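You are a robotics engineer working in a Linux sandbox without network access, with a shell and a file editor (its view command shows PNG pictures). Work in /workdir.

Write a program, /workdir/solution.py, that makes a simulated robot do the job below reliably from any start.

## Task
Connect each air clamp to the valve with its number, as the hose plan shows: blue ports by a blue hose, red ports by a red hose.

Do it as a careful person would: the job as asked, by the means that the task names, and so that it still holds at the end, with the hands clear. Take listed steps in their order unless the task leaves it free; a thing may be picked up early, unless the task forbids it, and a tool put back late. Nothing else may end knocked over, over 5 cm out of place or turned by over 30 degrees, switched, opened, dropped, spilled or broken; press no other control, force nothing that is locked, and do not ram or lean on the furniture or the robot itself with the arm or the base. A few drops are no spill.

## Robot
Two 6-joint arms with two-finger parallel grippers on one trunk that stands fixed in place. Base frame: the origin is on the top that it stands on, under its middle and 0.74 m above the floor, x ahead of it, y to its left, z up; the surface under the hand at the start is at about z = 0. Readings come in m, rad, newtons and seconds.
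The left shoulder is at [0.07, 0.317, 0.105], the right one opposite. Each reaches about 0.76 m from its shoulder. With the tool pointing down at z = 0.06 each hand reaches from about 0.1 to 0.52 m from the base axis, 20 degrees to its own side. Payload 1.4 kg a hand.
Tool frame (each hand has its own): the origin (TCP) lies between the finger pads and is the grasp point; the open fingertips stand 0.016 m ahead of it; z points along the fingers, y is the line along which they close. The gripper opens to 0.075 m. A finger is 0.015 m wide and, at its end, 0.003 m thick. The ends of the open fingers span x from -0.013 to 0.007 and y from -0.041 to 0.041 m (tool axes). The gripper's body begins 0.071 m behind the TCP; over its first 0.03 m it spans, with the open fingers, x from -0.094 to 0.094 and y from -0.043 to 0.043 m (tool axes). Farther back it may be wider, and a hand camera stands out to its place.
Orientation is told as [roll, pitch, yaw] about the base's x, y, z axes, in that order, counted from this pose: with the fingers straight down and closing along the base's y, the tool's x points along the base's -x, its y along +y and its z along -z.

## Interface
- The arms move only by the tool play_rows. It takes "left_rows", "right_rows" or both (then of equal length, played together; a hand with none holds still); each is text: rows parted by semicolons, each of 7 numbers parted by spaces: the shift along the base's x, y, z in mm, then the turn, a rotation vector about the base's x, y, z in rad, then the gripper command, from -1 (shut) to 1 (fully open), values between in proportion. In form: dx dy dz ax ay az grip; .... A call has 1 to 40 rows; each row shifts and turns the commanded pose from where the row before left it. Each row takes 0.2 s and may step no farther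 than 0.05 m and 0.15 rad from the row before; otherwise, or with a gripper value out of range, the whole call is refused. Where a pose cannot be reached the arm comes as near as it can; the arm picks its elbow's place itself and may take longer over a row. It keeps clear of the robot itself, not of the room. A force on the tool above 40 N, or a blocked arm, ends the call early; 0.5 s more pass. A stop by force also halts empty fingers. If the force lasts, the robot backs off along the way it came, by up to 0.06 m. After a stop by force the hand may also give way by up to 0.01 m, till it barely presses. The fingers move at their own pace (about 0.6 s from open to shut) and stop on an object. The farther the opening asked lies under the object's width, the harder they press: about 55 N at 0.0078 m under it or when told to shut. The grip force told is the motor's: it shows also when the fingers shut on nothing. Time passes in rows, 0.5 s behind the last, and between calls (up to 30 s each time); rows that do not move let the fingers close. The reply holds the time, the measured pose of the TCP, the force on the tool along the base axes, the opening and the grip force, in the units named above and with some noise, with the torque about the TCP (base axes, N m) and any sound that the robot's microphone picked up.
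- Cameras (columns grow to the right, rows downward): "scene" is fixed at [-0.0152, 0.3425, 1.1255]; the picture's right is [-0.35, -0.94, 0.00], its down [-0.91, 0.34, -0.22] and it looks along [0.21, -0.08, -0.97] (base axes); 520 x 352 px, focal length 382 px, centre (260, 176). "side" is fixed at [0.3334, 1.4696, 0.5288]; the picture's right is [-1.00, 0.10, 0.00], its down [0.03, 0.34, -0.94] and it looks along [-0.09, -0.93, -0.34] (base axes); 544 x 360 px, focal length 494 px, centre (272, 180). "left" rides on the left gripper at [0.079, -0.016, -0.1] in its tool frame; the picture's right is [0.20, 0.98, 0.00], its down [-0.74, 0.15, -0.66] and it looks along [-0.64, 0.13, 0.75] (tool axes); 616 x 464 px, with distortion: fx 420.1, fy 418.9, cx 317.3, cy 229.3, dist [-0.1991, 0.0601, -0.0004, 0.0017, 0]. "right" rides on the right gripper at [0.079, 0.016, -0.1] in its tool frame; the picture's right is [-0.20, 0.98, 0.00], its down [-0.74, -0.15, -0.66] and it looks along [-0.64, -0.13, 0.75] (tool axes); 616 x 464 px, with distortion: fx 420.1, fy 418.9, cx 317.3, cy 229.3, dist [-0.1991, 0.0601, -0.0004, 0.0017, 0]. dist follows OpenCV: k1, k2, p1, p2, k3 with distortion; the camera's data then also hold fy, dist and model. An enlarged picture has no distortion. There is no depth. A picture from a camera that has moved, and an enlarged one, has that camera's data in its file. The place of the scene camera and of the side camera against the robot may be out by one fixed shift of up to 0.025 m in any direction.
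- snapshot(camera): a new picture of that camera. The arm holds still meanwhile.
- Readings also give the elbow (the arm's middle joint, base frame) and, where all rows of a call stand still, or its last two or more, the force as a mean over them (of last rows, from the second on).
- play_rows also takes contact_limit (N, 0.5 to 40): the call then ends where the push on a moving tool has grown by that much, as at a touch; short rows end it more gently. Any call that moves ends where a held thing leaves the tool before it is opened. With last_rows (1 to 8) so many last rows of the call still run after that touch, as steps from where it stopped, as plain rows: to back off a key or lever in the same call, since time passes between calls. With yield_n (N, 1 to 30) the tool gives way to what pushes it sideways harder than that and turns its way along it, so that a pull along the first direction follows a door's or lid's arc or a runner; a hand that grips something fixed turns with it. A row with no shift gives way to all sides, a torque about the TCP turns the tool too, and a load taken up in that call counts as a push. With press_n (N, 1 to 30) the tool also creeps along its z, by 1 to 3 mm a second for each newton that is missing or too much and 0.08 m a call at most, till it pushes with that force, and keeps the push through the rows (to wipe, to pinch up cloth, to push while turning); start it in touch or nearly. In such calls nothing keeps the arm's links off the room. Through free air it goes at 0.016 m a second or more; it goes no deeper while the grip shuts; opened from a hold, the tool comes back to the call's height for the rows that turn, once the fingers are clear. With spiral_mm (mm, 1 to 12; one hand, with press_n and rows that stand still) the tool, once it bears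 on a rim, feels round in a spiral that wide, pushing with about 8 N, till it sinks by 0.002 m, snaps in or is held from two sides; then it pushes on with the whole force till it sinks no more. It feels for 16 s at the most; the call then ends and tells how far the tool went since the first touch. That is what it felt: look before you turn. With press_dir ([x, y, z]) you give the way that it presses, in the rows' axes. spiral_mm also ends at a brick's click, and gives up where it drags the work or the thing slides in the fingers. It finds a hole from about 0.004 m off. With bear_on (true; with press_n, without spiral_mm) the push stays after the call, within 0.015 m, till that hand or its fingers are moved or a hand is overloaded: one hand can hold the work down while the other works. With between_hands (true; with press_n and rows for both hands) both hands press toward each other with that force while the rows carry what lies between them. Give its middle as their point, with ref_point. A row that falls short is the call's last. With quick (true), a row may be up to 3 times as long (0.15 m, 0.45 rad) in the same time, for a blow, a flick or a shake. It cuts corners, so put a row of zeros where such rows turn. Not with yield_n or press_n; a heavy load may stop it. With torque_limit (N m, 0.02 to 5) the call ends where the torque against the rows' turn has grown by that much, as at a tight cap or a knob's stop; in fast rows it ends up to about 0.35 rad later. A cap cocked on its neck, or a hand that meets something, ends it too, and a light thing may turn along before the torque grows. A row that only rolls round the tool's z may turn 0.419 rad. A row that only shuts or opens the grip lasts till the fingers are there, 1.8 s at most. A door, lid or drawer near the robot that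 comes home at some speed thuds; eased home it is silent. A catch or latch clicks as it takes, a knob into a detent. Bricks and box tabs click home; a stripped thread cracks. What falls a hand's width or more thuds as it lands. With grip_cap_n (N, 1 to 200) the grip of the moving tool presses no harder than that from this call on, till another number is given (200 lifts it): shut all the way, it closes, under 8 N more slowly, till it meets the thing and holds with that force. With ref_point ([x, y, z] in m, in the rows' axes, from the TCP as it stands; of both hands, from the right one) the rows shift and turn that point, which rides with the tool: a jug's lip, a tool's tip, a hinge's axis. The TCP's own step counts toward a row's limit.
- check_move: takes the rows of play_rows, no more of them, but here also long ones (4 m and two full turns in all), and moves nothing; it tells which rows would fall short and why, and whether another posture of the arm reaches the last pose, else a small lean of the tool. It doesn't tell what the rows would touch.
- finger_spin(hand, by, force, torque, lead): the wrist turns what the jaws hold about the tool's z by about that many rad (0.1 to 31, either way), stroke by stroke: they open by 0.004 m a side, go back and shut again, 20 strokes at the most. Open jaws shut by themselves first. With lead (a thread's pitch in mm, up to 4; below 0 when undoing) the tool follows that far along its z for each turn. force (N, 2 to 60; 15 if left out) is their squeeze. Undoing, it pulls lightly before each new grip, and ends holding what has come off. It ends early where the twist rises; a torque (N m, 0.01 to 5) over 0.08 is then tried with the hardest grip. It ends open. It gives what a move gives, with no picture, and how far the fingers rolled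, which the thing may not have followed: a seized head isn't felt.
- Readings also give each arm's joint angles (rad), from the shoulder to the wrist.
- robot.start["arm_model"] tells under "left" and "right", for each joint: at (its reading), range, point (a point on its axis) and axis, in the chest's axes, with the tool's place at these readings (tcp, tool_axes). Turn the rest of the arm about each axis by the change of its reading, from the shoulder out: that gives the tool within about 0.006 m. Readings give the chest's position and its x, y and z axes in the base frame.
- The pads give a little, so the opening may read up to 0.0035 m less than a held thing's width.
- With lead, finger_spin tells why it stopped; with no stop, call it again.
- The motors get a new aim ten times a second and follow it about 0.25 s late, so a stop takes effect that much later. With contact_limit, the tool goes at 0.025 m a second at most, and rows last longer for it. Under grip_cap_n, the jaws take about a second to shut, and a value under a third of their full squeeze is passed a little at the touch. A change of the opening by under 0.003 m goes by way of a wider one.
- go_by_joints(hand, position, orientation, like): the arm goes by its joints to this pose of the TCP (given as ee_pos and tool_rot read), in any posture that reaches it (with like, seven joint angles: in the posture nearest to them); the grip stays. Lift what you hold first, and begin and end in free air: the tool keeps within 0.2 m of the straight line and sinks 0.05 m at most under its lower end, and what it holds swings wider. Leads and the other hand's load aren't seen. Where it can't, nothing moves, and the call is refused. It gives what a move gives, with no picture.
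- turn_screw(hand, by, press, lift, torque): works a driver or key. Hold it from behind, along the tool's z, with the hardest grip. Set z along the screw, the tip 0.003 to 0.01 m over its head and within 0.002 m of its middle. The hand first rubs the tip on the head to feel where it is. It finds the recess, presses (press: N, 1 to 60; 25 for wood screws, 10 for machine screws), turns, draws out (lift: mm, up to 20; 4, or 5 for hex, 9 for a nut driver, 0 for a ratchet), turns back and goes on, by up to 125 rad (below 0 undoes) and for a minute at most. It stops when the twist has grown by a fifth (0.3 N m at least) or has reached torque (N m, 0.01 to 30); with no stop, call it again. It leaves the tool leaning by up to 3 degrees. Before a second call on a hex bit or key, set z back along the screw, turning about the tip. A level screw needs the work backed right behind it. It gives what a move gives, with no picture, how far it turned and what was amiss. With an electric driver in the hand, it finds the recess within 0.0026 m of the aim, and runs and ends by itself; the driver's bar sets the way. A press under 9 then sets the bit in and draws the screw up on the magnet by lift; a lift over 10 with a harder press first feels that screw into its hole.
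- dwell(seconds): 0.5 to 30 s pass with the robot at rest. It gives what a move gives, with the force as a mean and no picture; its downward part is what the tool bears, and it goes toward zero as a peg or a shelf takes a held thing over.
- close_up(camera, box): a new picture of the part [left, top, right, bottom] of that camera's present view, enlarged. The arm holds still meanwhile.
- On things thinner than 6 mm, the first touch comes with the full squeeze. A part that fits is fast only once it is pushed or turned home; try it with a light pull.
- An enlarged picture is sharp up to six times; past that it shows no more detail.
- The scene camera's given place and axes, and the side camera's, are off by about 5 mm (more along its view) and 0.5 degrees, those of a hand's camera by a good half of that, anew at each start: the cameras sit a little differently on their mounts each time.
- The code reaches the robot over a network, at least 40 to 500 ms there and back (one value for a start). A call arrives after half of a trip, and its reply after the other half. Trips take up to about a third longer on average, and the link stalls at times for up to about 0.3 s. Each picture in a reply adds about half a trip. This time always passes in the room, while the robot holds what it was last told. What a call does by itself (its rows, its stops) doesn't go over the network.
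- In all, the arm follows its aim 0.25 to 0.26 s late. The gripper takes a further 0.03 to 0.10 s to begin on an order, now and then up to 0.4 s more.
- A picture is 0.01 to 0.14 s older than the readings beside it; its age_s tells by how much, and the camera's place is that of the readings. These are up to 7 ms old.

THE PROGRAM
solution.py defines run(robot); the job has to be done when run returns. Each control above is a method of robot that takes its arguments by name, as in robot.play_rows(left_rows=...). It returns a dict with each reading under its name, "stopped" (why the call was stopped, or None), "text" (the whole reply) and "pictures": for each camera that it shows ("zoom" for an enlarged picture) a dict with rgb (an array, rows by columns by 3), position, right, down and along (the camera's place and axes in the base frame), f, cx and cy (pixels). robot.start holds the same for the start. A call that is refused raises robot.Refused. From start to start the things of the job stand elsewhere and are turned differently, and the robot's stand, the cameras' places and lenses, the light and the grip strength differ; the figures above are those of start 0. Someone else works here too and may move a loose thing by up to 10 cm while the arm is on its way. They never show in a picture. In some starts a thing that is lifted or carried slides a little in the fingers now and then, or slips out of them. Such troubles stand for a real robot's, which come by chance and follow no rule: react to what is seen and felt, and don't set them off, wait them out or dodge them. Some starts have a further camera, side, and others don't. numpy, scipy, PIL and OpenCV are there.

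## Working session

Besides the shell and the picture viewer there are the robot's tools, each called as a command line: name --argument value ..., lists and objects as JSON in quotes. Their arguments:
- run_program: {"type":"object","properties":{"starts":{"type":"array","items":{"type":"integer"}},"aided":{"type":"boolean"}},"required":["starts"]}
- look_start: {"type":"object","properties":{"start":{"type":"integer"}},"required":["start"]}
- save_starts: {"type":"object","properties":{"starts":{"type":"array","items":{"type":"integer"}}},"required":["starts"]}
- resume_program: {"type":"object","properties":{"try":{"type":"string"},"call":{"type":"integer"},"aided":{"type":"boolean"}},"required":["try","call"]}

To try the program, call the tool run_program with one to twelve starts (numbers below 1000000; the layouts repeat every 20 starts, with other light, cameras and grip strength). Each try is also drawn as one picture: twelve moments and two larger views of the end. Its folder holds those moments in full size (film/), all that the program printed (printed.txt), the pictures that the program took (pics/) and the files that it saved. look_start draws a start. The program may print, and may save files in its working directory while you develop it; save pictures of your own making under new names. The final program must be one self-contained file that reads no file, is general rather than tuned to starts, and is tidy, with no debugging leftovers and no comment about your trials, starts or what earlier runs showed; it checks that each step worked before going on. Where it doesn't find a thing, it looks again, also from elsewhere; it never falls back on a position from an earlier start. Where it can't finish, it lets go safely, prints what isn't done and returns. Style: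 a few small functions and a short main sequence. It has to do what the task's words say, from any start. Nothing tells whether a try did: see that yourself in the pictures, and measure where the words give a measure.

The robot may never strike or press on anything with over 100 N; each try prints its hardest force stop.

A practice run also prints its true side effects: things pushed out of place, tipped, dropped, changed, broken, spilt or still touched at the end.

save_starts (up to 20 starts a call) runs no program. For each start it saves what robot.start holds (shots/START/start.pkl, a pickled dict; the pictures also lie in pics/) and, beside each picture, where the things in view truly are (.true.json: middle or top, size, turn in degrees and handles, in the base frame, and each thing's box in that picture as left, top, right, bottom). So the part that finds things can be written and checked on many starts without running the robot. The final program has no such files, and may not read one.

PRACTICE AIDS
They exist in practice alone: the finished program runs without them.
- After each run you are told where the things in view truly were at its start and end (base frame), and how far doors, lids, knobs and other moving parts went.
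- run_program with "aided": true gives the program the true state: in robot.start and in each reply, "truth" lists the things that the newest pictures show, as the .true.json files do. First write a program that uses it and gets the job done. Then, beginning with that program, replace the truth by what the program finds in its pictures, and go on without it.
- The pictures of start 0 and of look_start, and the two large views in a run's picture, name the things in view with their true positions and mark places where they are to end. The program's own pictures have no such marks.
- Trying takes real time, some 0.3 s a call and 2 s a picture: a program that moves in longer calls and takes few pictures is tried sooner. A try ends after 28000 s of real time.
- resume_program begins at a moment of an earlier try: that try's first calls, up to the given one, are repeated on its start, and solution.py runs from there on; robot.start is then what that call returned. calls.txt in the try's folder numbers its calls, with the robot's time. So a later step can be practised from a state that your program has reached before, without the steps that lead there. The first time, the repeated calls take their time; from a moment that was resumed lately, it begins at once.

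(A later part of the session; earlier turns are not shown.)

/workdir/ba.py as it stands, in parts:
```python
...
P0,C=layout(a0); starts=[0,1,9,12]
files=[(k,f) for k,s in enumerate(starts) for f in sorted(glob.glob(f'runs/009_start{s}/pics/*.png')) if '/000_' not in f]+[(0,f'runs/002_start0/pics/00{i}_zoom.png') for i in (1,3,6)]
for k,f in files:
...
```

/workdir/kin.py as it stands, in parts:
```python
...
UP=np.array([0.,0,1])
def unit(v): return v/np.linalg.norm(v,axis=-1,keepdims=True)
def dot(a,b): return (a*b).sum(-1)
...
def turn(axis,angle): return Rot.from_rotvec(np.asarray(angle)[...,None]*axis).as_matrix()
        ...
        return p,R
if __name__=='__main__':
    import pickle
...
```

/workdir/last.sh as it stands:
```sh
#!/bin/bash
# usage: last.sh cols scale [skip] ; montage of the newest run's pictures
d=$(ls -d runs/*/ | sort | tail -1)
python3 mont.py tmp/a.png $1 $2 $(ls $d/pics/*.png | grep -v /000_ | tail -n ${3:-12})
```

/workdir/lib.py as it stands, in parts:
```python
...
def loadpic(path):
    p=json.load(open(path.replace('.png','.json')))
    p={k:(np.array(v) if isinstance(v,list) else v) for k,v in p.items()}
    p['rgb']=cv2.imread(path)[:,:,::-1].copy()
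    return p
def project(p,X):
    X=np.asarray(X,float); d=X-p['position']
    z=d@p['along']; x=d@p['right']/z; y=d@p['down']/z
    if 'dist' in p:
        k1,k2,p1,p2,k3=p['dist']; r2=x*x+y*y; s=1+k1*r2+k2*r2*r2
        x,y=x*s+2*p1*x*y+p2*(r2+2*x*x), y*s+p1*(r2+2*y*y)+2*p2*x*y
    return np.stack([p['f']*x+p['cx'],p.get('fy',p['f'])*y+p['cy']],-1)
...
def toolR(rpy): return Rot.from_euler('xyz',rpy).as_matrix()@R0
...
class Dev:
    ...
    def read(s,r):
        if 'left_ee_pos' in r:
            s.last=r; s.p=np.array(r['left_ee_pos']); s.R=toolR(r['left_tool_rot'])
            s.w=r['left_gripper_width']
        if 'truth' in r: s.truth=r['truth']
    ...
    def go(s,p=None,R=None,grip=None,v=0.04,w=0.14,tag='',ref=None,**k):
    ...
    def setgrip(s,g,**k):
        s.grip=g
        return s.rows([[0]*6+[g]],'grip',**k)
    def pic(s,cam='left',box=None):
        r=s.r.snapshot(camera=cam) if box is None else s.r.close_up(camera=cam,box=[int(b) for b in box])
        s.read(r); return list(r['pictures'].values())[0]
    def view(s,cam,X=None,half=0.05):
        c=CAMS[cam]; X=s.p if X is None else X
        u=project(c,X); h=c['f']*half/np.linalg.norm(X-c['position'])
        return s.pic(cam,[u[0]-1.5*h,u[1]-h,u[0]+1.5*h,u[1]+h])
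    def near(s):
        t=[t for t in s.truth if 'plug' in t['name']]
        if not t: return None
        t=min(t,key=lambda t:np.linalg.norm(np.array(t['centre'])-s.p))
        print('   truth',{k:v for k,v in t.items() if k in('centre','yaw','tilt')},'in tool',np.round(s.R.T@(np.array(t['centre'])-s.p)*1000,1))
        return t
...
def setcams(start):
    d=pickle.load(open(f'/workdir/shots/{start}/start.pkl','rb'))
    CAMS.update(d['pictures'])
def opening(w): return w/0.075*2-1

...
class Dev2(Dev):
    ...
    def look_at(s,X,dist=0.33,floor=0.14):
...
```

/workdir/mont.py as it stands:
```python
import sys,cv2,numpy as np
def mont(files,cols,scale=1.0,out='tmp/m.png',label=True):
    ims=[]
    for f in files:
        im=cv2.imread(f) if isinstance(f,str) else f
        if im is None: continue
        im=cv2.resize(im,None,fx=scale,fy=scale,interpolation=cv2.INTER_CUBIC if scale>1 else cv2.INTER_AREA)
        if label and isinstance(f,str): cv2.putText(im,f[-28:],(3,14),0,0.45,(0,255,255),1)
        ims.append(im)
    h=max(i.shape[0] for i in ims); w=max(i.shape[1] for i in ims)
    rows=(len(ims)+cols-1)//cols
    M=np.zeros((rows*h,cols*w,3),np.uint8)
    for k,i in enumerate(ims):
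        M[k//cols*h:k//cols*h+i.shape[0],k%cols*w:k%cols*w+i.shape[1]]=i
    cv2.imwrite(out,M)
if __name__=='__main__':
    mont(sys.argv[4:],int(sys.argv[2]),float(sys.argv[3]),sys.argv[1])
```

resume_program --try "runs/008_start0" --call 51 --aided true

```text
start 0: the program ran to its end; ended at 71 s after 16 calls; force stops 0; side effects: air plug bluea is still touched; air hose blue is still touched; picture: runs/010_start0/film.png
truly, at the start (base frame, m): blue clamp hose middle [0.164, 0.512, 0.003]; blue hose plug middle [0.128, 0.403, 0.007], turned 172.0 degrees; blue hose plug middle [0.168, 0.398, 0.007], turned 172.0 degrees; red clamp hose middle [0.336, 0.607, 0.003]; red hose plug middle [0.293, 0.501, 0.007], turned 165.0 degrees; red hose plug middle [0.333, 0.493, 0.007], turned 169.0 degrees; blue clamp hose middle [0.402, 0.596, 0.003]; blue hose plug middle [0.386, 0.484, 0.007], turned 178.0 degrees; blue hose plug middle [0.424, 0.482, 0.007], turned -177.0 degrees; red clamp hose middle [0.52, 0.646, 0.003]; red hose plug middle [0.472, 0.542, 0.007], turned 165.0 degrees; red hose plug middle [0.511, 0.532, 0.007], turned 165.0 degrees; blue clamp hose middle [0.209, -0.124, 0.003]; blue hose plug middle [0.162, -0.021, 0.007], turned 16.0 degrees; blue hose plug middle [0.2, -0.008, 0.007], turned 15.0 degrees; red clamp hose middle [0.294, -0.137, 0.003]
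truly, at the end (base frame, m): blue clamp hose middle [0.164, 0.512, 0.003]; blue hose plug middle [0.128, 0.403, 0.007], turned 172.0 degrees; blue hose plug middle [0.168, 0.398, 0.007], turned 172.0 degrees; red clamp hose middle [0.336, 0.607, 0.003]; red hose plug middle [0.293, 0.501, 0.007], turned 165.0 degrees; red hose plug middle [0.333, 0.493, 0.007], turned 169.0 degrees; blue clamp hose middle [0.436, 0.361, 0.083]; blue hose plug middle [0.362, 0.377, 0.059], turned 59.0 degrees; blue hose plug middle [0.415, 0.467, 0.009], turned 29.0 degrees; red clamp hose middle [0.52, 0.646, 0.003]; red hose plug middle [0.472, 0.542, 0.007], turned 165.0 degrees; red hose plug middle [0.511, 0.532, 0.007], turned 165.0 degrees; blue clamp hose middle [0.209, -0.124, 0.003]; blue hose plug middle [0.162, -0.021, 0.007], turned 16.0 degrees; blue hose plug middle [0.2, -0.008, 0.007], turned 15.0 degrees; red clamp hose middle [0.294, -0.137, 0.003]
  45.1 grip     p [409.4 425.8  62.5] F [0.2, 0.0, 0.1] w 12.3 g 48  
  46.3          p [410.8 425.7 119.9] F [-0.9, -0.2, -1.9] w 12.3 g 48  
  49.4 travel   p [346.4 379.1 121.8] F [2.8, 1.0, 1.0] w 12.3 g 48  
   truth {'centre': [0.355, 0.382, 0.103], 'yaw': 60.0, 'tilt': 4} in tool [-1.5  2.8 20.6]
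  50.9          p [350.9 374.  102. ] F [0.1, 0.4, 0.2] w 12.3 g 48  
   truth {'centre': [0.359, 0.376, 0.084], 'yaw': 60.0, 'tilt': 4} in tool [-1.2  2.  19.7]
  52.3          p [350.4 375.1 101.2] F [-1.4, -0.3, -0.6] w 12.3 g 47  
   truth {'centre': [0.36, 0.376, 0.083], 'yaw': 59.0, 'tilt': 4} in tool [-2.6  0.9 20.4]
  54.2          p [350.2 375.5  85.9] F [-1.8, -1.8, 1.7] w 12.3 g 47 stopped in row 1 (left hand): the force on the tool changed by as much as was asked; the commanded pose now lies on the row's line, as far along as the tool got stopped in row 1 (left hand): the force on the tool changed by as much as was asked; the commanded pose now lies on the row's line, as far along as the tool got
   truth {'centre': [0.359, 0.376, 0.068], 'yaw': 60.0, 'tilt': 4} in tool [-1.9  0.5 19.9]
  69.8 spiral   p [352.  377.6  76.6] F [-2.4, -0.3, 2.5] w 12.3 g 48 stopped in row 3 (left hand): it sank and bears again, or is held from two sides; the commanded pose is now the measured one the left tool went since the first touch: [0.0019, 0.002, -0.0092] | stopped in row 3 (left hand): it sank and bears again, or is held from two sides; the commanded pose is now the measured one
   truth {'centre': [0.362, 0.377, 0.059], 'yaw': 59.0, 'tilt': 8} in tool [-1.8  0.3 20.2]
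```

```bash
cd /workdir; ./last.sh 5 0.6 9
```

```text
(no output)
```

View /workdir/tmp/a.png

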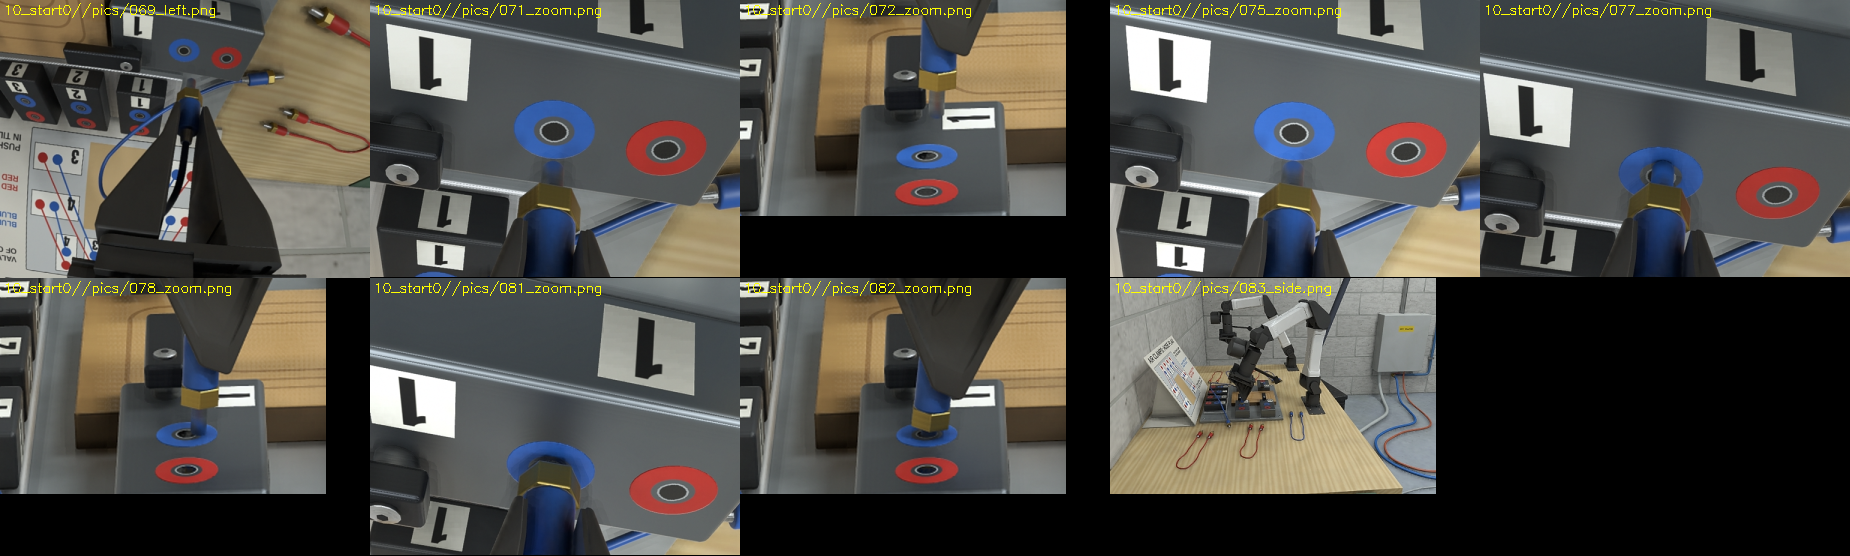

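```bash
cd /workdir; tail -1 runs/010_start0/calls.txt; cat > solution.py <<'E'
import sys; sys.path.insert(0,'/workdir')
from lib import *
rad=np.radians
def run(robot):
    setcams(0); D=Dev2(robot,pickle.load(open('/workdir/shots/0/start.pkl','rb'))); D.grip=-1
    port=np.array([0.3594,0.3774,0.05])
    for i in range(7):
        D.go(D.p+[0,0,-0.004])
    D.view('side',port+[0,0,0.02],half=0.04); D.near()
    D.go(D.p+[0,0,0.028],v=0.01)
    for i in range(3):
        D.go(D.p+[0,0,0.005])
    D.view('side',port+[0,0,0.02],half=0.04); D.near()
    D.go(D.p+[0,0,-0.015])
    D.setgrip(opening(0.026))
    D.view('side',port+[0,0,0.02],half=0.04); D.near()
    D.go(D.p+[-0.02,0,0.09],v=0.015)
    D.view('side',port+[0,0,0.05],half=0.14); D.near()
    D.look_at([0.4,0.45,0],floor=0.17)
    D.view('side',port+[0,0,0.05],half=0.14); D.near()
E
```

```text
67 70.5 s snapshot
```

resume_program --try "runs/010_start0" --call 67 --aided true

```text
start 0: the program ran to its end; ended at 89 s after 21 calls; force stops 1, the hardest at 43 N; side effects: none; picture: runs/011_start0/film.png
truly, at the start (base frame, m): blue clamp hose middle [0.164, 0.512, 0.003]; blue hose plug middle [0.128, 0.403, 0.007], turned 172.0 degrees; blue hose plug middle [0.168, 0.398, 0.007], turned 172.0 degrees; red clamp hose middle [0.336, 0.607, 0.003]; red hose plug middle [0.293, 0.501, 0.007], turned 165.0 degrees; red hose plug middle [0.333, 0.493, 0.007], turned 169.0 degrees; blue clamp hose middle [0.402, 0.596, 0.003]; blue hose plug middle [0.386, 0.484, 0.007], turned 178.0 degrees; blue hose plug middle [0.424, 0.482, 0.007], turned -177.0 degrees; red clamp hose middle [0.52, 0.646, 0.003]; red hose plug middle [0.472, 0.542, 0.007], turned 165.0 degrees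; red hose plug middle [0.511, 0.532, 0.007], turned 165.0 degrees; blue clamp hose middle [0.209, -0.124, 0.003]; blue hose plug middle [0.162, -0.021, 0.007], turned 16.0 degrees; blue hose plug middle [0.2, -0.008, 0.007], turned 15.0 degrees; red clamp hose middle [0.294, -0.137, 0.003]
truly, at the end (base frame, m): blue clamp hose middle [0.164, 0.512, 0.003]; blue hose plug middle [0.128, 0.403, 0.007], turned 172.0 degrees; blue hose plug middle [0.168, 0.398, 0.007], turned 172.0 degrees; red clamp hose middle [0.336, 0.607, 0.003]; red hose plug middle [0.293, 0.501, 0.007], turned 165.0 degrees; red hose plug middle [0.333, 0.493, 0.007], turned 169.0 degrees; blue clamp hose middle [0.454, 0.356, 0.048]; blue hose plug middle [0.344, 0.386, 0.052], turned 37.0 degrees; blue hose plug middle [0.407, 0.47, 0.008], turned -167.0 degrees; red clamp hose middle [0.52, 0.646, 0.003]; red hose plug middle [0.472, 0.542, 0.007], turned 165.0 degrees; red hose plug middle [0.511, 0.532, 0.007], turned 165.0 degrees; blue clamp hose middle [0.209, -0.124, 0.003]; blue hose plug middle [0.162, -0.021, 0.007], turned 16.0 degrees; blue hose plug middle [0.2, -0.008, 0.007], turned 15.0 degrees; red clamp hose middle [0.294, -0.137, 0.003]
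  69.8          p [352.9 372.9  75.7] F [-2.6, 0.0, 13.5] w 12.0 g 47  
  70.7          p [352.4 373.5  73.6] F [-5.5, -1.3, 20.7] w 12.0 g 48  
  71.6          p [353.5 373.   71. ] F [-5.7, -0.2, 19.0] w 12.0 g 48  
  72.4          p [354.3 373.4  67.5] F [-5.6, -1.8, 24.2] w 12.0 g 48  heard: snap
  73.3          p [354.  373.2  65. ] F [-7.6, -1.8, 28.9] w 12.1 g 48  
  74.4          p [356.6 374.5  69.7] F [-5.8, -2.1, 16.4] w 12.1 g 48 stopped in row 1 (left hand): the force on the tool passed its limit at 43 N (the readings are from after the stop); the commanded pose is now the measured one stops so far: 1, the hardest at 43 N | stopped in row 1 (left hand): the force on the tool passed its limit at 43 N (the readings are from after the stop); the commanded pose is now the measured one
  75.2          p [356.  374.7  66.8] F [-5.0, -1.1, 22.0] w 12.1 g 48  stops so far: 1, the hardest at 43 N
   truth {'centre': [0.365, 0.376, 0.055], 'yaw': 60.0, 'tilt': 3} in tool [-3.2  0.7 14.5]
  76.7          p [354.9 372.9  86. ] F [0.1, -0.1, -1.7] w 12.1 g 48  heard: pop | stops so far: 1, the hardest at 43 N
  77.6          p [354.5 372.8  91.1] F [-1.4, -0.3, -1.6] w 12.1 g 48  stops so far: 1, the hardest at 43 N
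  78.5          p [354.4 372.7  96.2] F [0.9, 0.2, -2.1] w 12.1 g 48  stops so far: 1, the hardest at 43 N
  79.4          p [353.8 372.9 101. ] F [-0.1, -0.6, -1.8] w 12.1 g 48  stops so far: 1, the hardest at 43 N
   truth {'centre': [0.361, 0.375, 0.084], 'yaw': 60.0, 'tilt': 4} in tool [ 0.4  1.3 18.5]
  80.5          p [352.9 373.7  88.3] F [2.0, -0.7, 0.1] w 12.1 g 48  stops so far: 1, the hardest at 43 N
  81.6 grip     p [353.  373.7  86.9] F [-1.3, -1.6, -0.6] w 26.5 g 0  stops so far: 1, the hardest at 43 N
   truth {'centre': [0.344, 0.386, 0.052], 'yaw': 37.0, 'tilt': 90} in tool [22.4 10.9 28.8]
  83.9          p [333.  375.5 175.9] F [-0.1, 0.2, -1.1] w 26.5 g 0  stops so far: 1, the hardest at 43 N
   truth {'centre': [0.344, 0.386, 0.052], 'yaw': 37.0, 'tilt': 90} in tool [ 40.    4.7 118.2]
look [75. 30.  0.] 0.95
  88.0 travel   p [376.7 414.9 203.9] F [1.7, 0.6, -0.6] w 26.5 g 0  stops so far: 1, the hardest at 43 N
   truth {'centre': [0.344, 0.386, 0.052], 'yaw': 37.0, 'tilt': 90} in tool [-106.2  -24.4  114.5]
```

```bash
cd /workdir; ./last.sh 3 0.8 6
```

```text
(no output)
```

View /workdir/tmp/a.png

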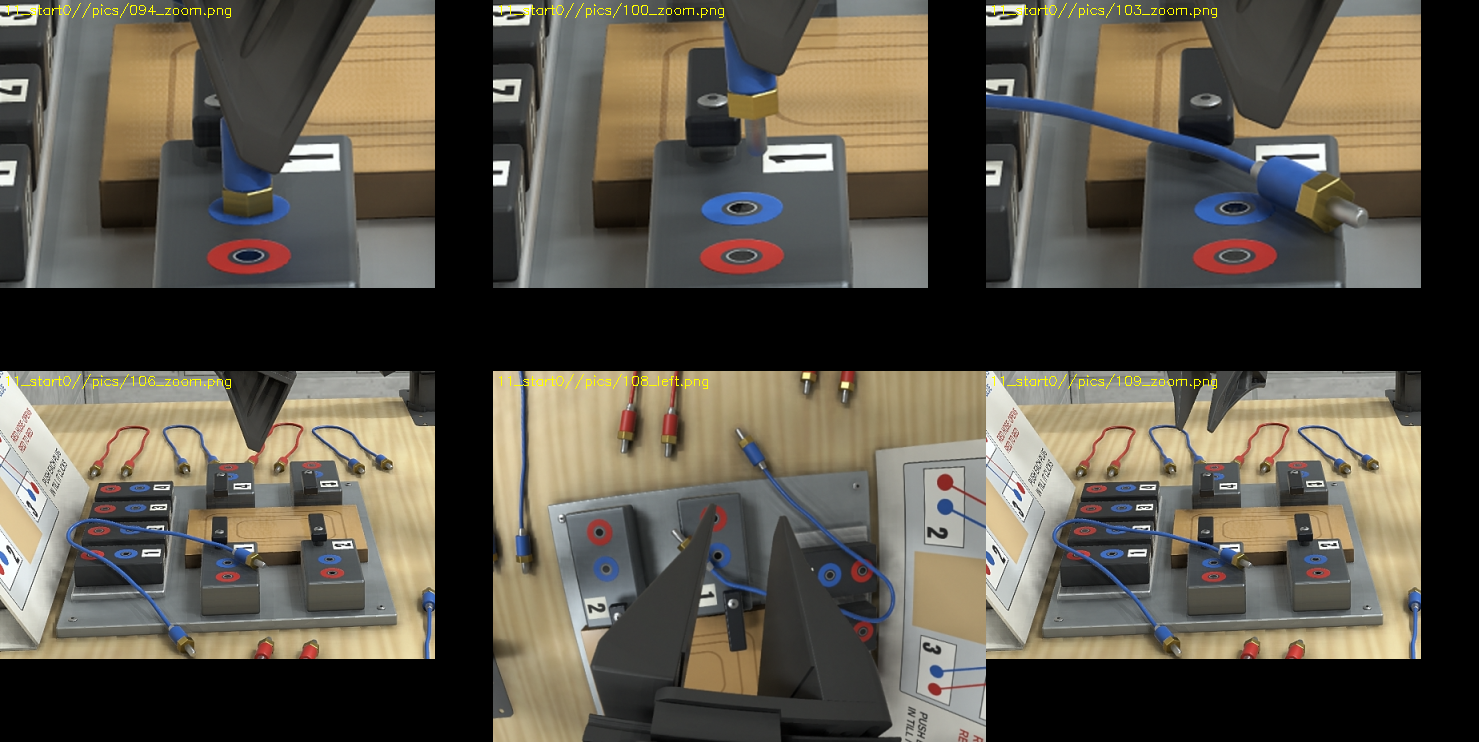

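```bash
cd /workdir; cat > pf.py <<'E'
from lib import *
from scipy.optimize import least_squares
from scipy.ndimage import map_coordinates
SH=dict(H=0.0095,R=0.0065,HR=0.0074,HL=0.007,fil=0.0004)
def tint(rgb,colour):
    r,g,b=np.moveaxis(rgb,-1,0)
    if colour=='red': return (r-np.maximum(g,b))/(r+12)-0.14
    if colour=='blue': return (b-np.maximum(r,0.9*g))/(b+12)
    return np.minimum((g-b)/(g+12),1.3*(g/(r+1)-0.45))
def sample(im,uv):
    uv=uv.astype(np.float32); sh=uv.shape[:-1]; uv=uv.reshape(-1,sh[-1],2)
    return cv2.remap(im,uv[...,0],uv[...,1],cv2.INTER_LINEAR,borderMode=cv2.BORDER_REPLICATE).reshape(sh+im.shape[2:])
def outline(c,F,eye,S=SH):
    """outline in the plug's own frame (z to the nipple): points, tangents, outward, is-hex"""
    H,Rr=S['H'],S['R']; v=F.T@(eye-c); n=unit(v*[1,1,0]); t=np.cross(UP,n); k=Rr/np.linalg.norm(v[:2])
    out=[]
    for sg in(1,-1):
        out+=[(s*H*UP+Rr*(k*n+sg*t),UP,sg*t,0) for s in np.linspace(-.85,.85,9)]
    for w in np.linspace(-1.1,1.1,14):
        rim=np.cos(w)*n+np.sin(w)*t
        if v[2]<H+0.01: out.append((H*UP+Rr*rim,np.cross(UP,rim),UP,0))
        if v[2]<-H: rim=-rim
        out.append((-H*UP+(Rr-S['fil'])*rim,np.cross(UP,rim),-UP,0))
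    w=np.arange(7)*np.pi/3; V=S['HR']*np.stack([np.cos(w),np.sin(w),0*w],1); mid=(V[1:]+V[:-1])/2
    seen=dot(mid,v-mid)>0; top=(H+S['HL'])*UP
    for i in range(6):
        for f in(0.2,0.4,0.6,0.8):
            p=V[i]+f*(V[i+1]-V[i])
            if seen[i]!=(v[2]>top[2]): out.append((p+top,V[i+1]-V[i],UP,1))
            if seen[i] and v[2]>=H+0.01 and abs(dot(p,t))<0.9*Rr: out.append((p+H*UP,V[i+1]-V[i],UP,0))
        if seen[i]!=seen[i-1]:
            out+=[(V[i]+(H+f*S['HL'])*UP,UP,V[i],1) for f in np.linspace(.15,.85,7)]
    P,T,N,hexa=map(np.array,zip(*out))
    return P,unit(T),unit(N),hexa==1
def edges(pic,img,colour,P,T,N,hexa,reach):
    u=project(pic,P); n=unit(project(pic,P+1e-4*T)-u)[:,::-1]*[1,-1]
    n*=np.sign(dot(n,project(pic,P+1e-4*N)-u))[:,None]
    d=np.arange(-reach-3,reach+3.1,0.5); C=sample(img,u[:,None]+d[:,None]*n[:,None])
    step=np.linalg.norm(C[:,4:-8]-C[:,8:-4],axis=-1)
    S,B=tint(C,colour),tint(C,'brass')
    ok=np.where(hexa[:,None],(B[:,:-12]>0.22)&((B[:,12:]<0.75*B[:,:-12])|(C[:,12:,2]>1.4*C[:,:-12,2]+5)),(S[:,:-12]>0.15)&(S[:,12:]<0.12))
    d=d[6:-6]; sc=step*ok*np.exp(-(d/reach)**2); k=sc.argmax(1).clip(1,len(d)-2); i=np.arange(len(u))
    l,m,r=step[i,k-1],step[i,k],step[i,k+1]
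    off=d[k]+0.25*((l-r)/np.minimum(l-2*m+r,-1e-6)).clip(-1,1)
    return u+off[:,None]*n,n,sc[i,k]>4
def frame(a,roll=0.):
    x=unit(np.cross(a,[0.3,0.8,0.5])); return np.stack([x,np.cross(a,x),a],1)@turn(UP,roll)
def fit1(pic,img,colour,c,F,prior,S,reaches):
    eye=pic['position']; px=pic['f']/np.linalg.norm(c-eye)/1000
    for reach in reaches:
        P,T,N,hexa=outline(c,F,eye,S)
        e,n,ok=edges(pic,img,colour,c+P@F.T,T@F.T,N@F.T,hexa,max(2,round(reach*px)))
        scale=max(0.15*reach,0.5/px)
        def res(x):
            c2,F2=c+x[:3]/1000,cv2.Rodrigues(x[3:]/57)[0]@F
            return np.r_[(dot(project(pic,c2+P@F2.T)-e,n)/px/scale)[ok],prior(c2,F2[:,2]),x/30]
        x=np.zeros(6)
        for it in range(4):
            r=res(x); J=np.stack([res(x+0.01*d)-r for d in np.eye(6)],1)/0.01
            w=np.ones(len(r)); m=ok.sum(); w[:m]=1/(1+r[:m]**2)
            x-=np.linalg.solve(J.T@(J*w[:,None]),J.T@(w*r))
        c,F=c+x[:3]/1000,cv2.Rodrigues(x[3:]/57)[0]@F
    r=res(x)
    return (1/(1+(r[:m]/1.5)**2)).sum()-0.5*(r[m:]**2).sum(),c,F,e[ok]
def fit(pic,colour,c,a,prior,S=SH,show=None):
    img=cv2.GaussianBlur(pic['rgb'].astype(np.float32),(0,0),0.8)
    sc,c,F,e=max((fit1(pic,img,colour,c,frame(a,r),prior,S,(4,2.5,1.5,1,0.6,0.5)) for r in np.radians([0,15,30,45])),key=lambda t:t[0])
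    if show is not None:
        for p in project(pic,c+outline(c,F,pic['position'],S)[0]@F.T): cv2.circle(show,tuple(int(v) for v in p.round()),1,(0,255,0),-1)
        for p in e: cv2.circle(show,tuple(int(v) for v in p.round()),1,(255,0,255),-1)
        for s_,r_ in((0.0285,0.0025),(-0.0185,0.0028)):
            w=np.linspace(0,6.3,30)[:,None]
            cv2.polylines(show,[project(pic,c+s_*F[:,2]+r_*(np.cos(w)*F[:,0]+np.sin(w)*F[:,1])).round().astype(np.int32)],False,(0,255,255))
    return c,F[:,2],sc
st=pickle.load(open('/workdir/shots/0/start.pkl','rb')); c=st['pictures']['left']; R=toolR(st['left_tool_rot'])
camp=R.T@(c['position']-st['left_ee_pos']); camR=R.T@np.stack([c['right'],c['down'],c['along']],1)
def toolpic(f):
    p=loadpic('runs/'+f+'_zoom.png'); p.update(position=camp,right=camR[:,0],down=camR[:,1],along=camR[:,2]); return p
cases=[('005_start0/pics/019',70,0,10),('005_start0/pics/021',70,0,10),('006_start0/pics/038',75,0,10),('008_start0/pics/043',74,0,10),('008_start0/pics/052',59,0,10),('008_start0/pics/054',45,0,12),('008_start0/pics/057',22,-4,15),('008_start0/pics/061',22,-4,15),('010_start0/pics/071',22,-4,15),('010_start0/pics/075',22,-4,15),('010_start0/pics/077',22,-4,15),('010_start0/pics/081',22,-4,15)]
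if __name__=='__main__':
    from mont import mont
    import time
    ims=[]
    for f,phi,x,z in cases:
        p=toolpic(f); show=p['rgb'][:,:,::-1].copy(); t=time.time()
        c0=np.array([x,0,z])/1000; a0=np.array([np.sin(np.radians(phi)),0,np.cos(np.radians(phi))])
        c,a,n=fit(p,'blue',c0,a0,lambda c,a:np.r_[(c-c0)/[0.008,0.002,0.008],(a-a0)/[0.3,0.03,0.3]],SH,show)
        print(f,phi,(c*1000).round(1),'phi %.1f out %.1f'%(np.degrees(np.arctan2(a[0],a[2])),np.degrees(a[1])),'tip',((c+0.0285*a)*1000).round(1),round(n),round(time.time()-t,2))
        ims.append(show[:,180:480])
    mont(ims,6,1,'tmp/a.png')
E
python3 pf.py
```

```text
005_start0/pics/019 70 [1.  0.1 8.6] phi 71.3 out -0.5 tip [28.  -0.1 17.7] 40 0.16
005_start0/pics/021 70 [ 1.1 -0.   8.3] phi 70.8 out -0.0 tip [28.  -0.  17.7] 41 0.16
006_start0/pics/038 75 [ 1.6 -0.1  8.2] phi 76.1 out 0.1 tip [29.2 -0.  15.1] 46 0.15
008_start0/pics/043 74 [ 1.5 -0.   8.3] phi 74.9 out 0.9 tip [29.   0.4 15.7] 45 0.15
008_start0/pics/052 59 [ 0.6 -0.   9.6] phi 61.9 out 1.2 tip [25.7  0.6 23. ] 47 0.15
008_start0/pics/054 45 [-0.1 -0.1 10.7] phi 48.1 out 0.8 tip [21.1  0.3 29.8] 47 0.15
008_start0/pics/057 22 [-4.1 -0.  13.7] phi 23.9 out 0.6 tip [ 7.4  0.3 39.7] 30 0.15
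008_start0/pics/061 22 [-2.9 -0.2 11. ] phi 19.8 out -0.3 tip [ 6.8 -0.4 37.9] 31 0.15
010_start0/pics/071 22 [ 2.7 -0.5  3.2] phi 13.7 out -2.6 tip [ 9.4 -1.8 30.9] 28 0.15
010_start0/pics/075 22 [ 2.2 -0.4  4. ] phi 14.0 out -2.6 tip [ 9.1 -1.7 31.6] 28 0.15
010_start0/pics/077 22 [-1.4 -0.7  9.6] phi 16.4 out 1.1 tip [ 6.6 -0.1 37. ] 32 0.15
010_start0/pics/081 22 [-1.2 -0.4  9.3] phi 14.8 out -0.3 tip [ 6.1 -0.5 36.8] 24 0.15
```

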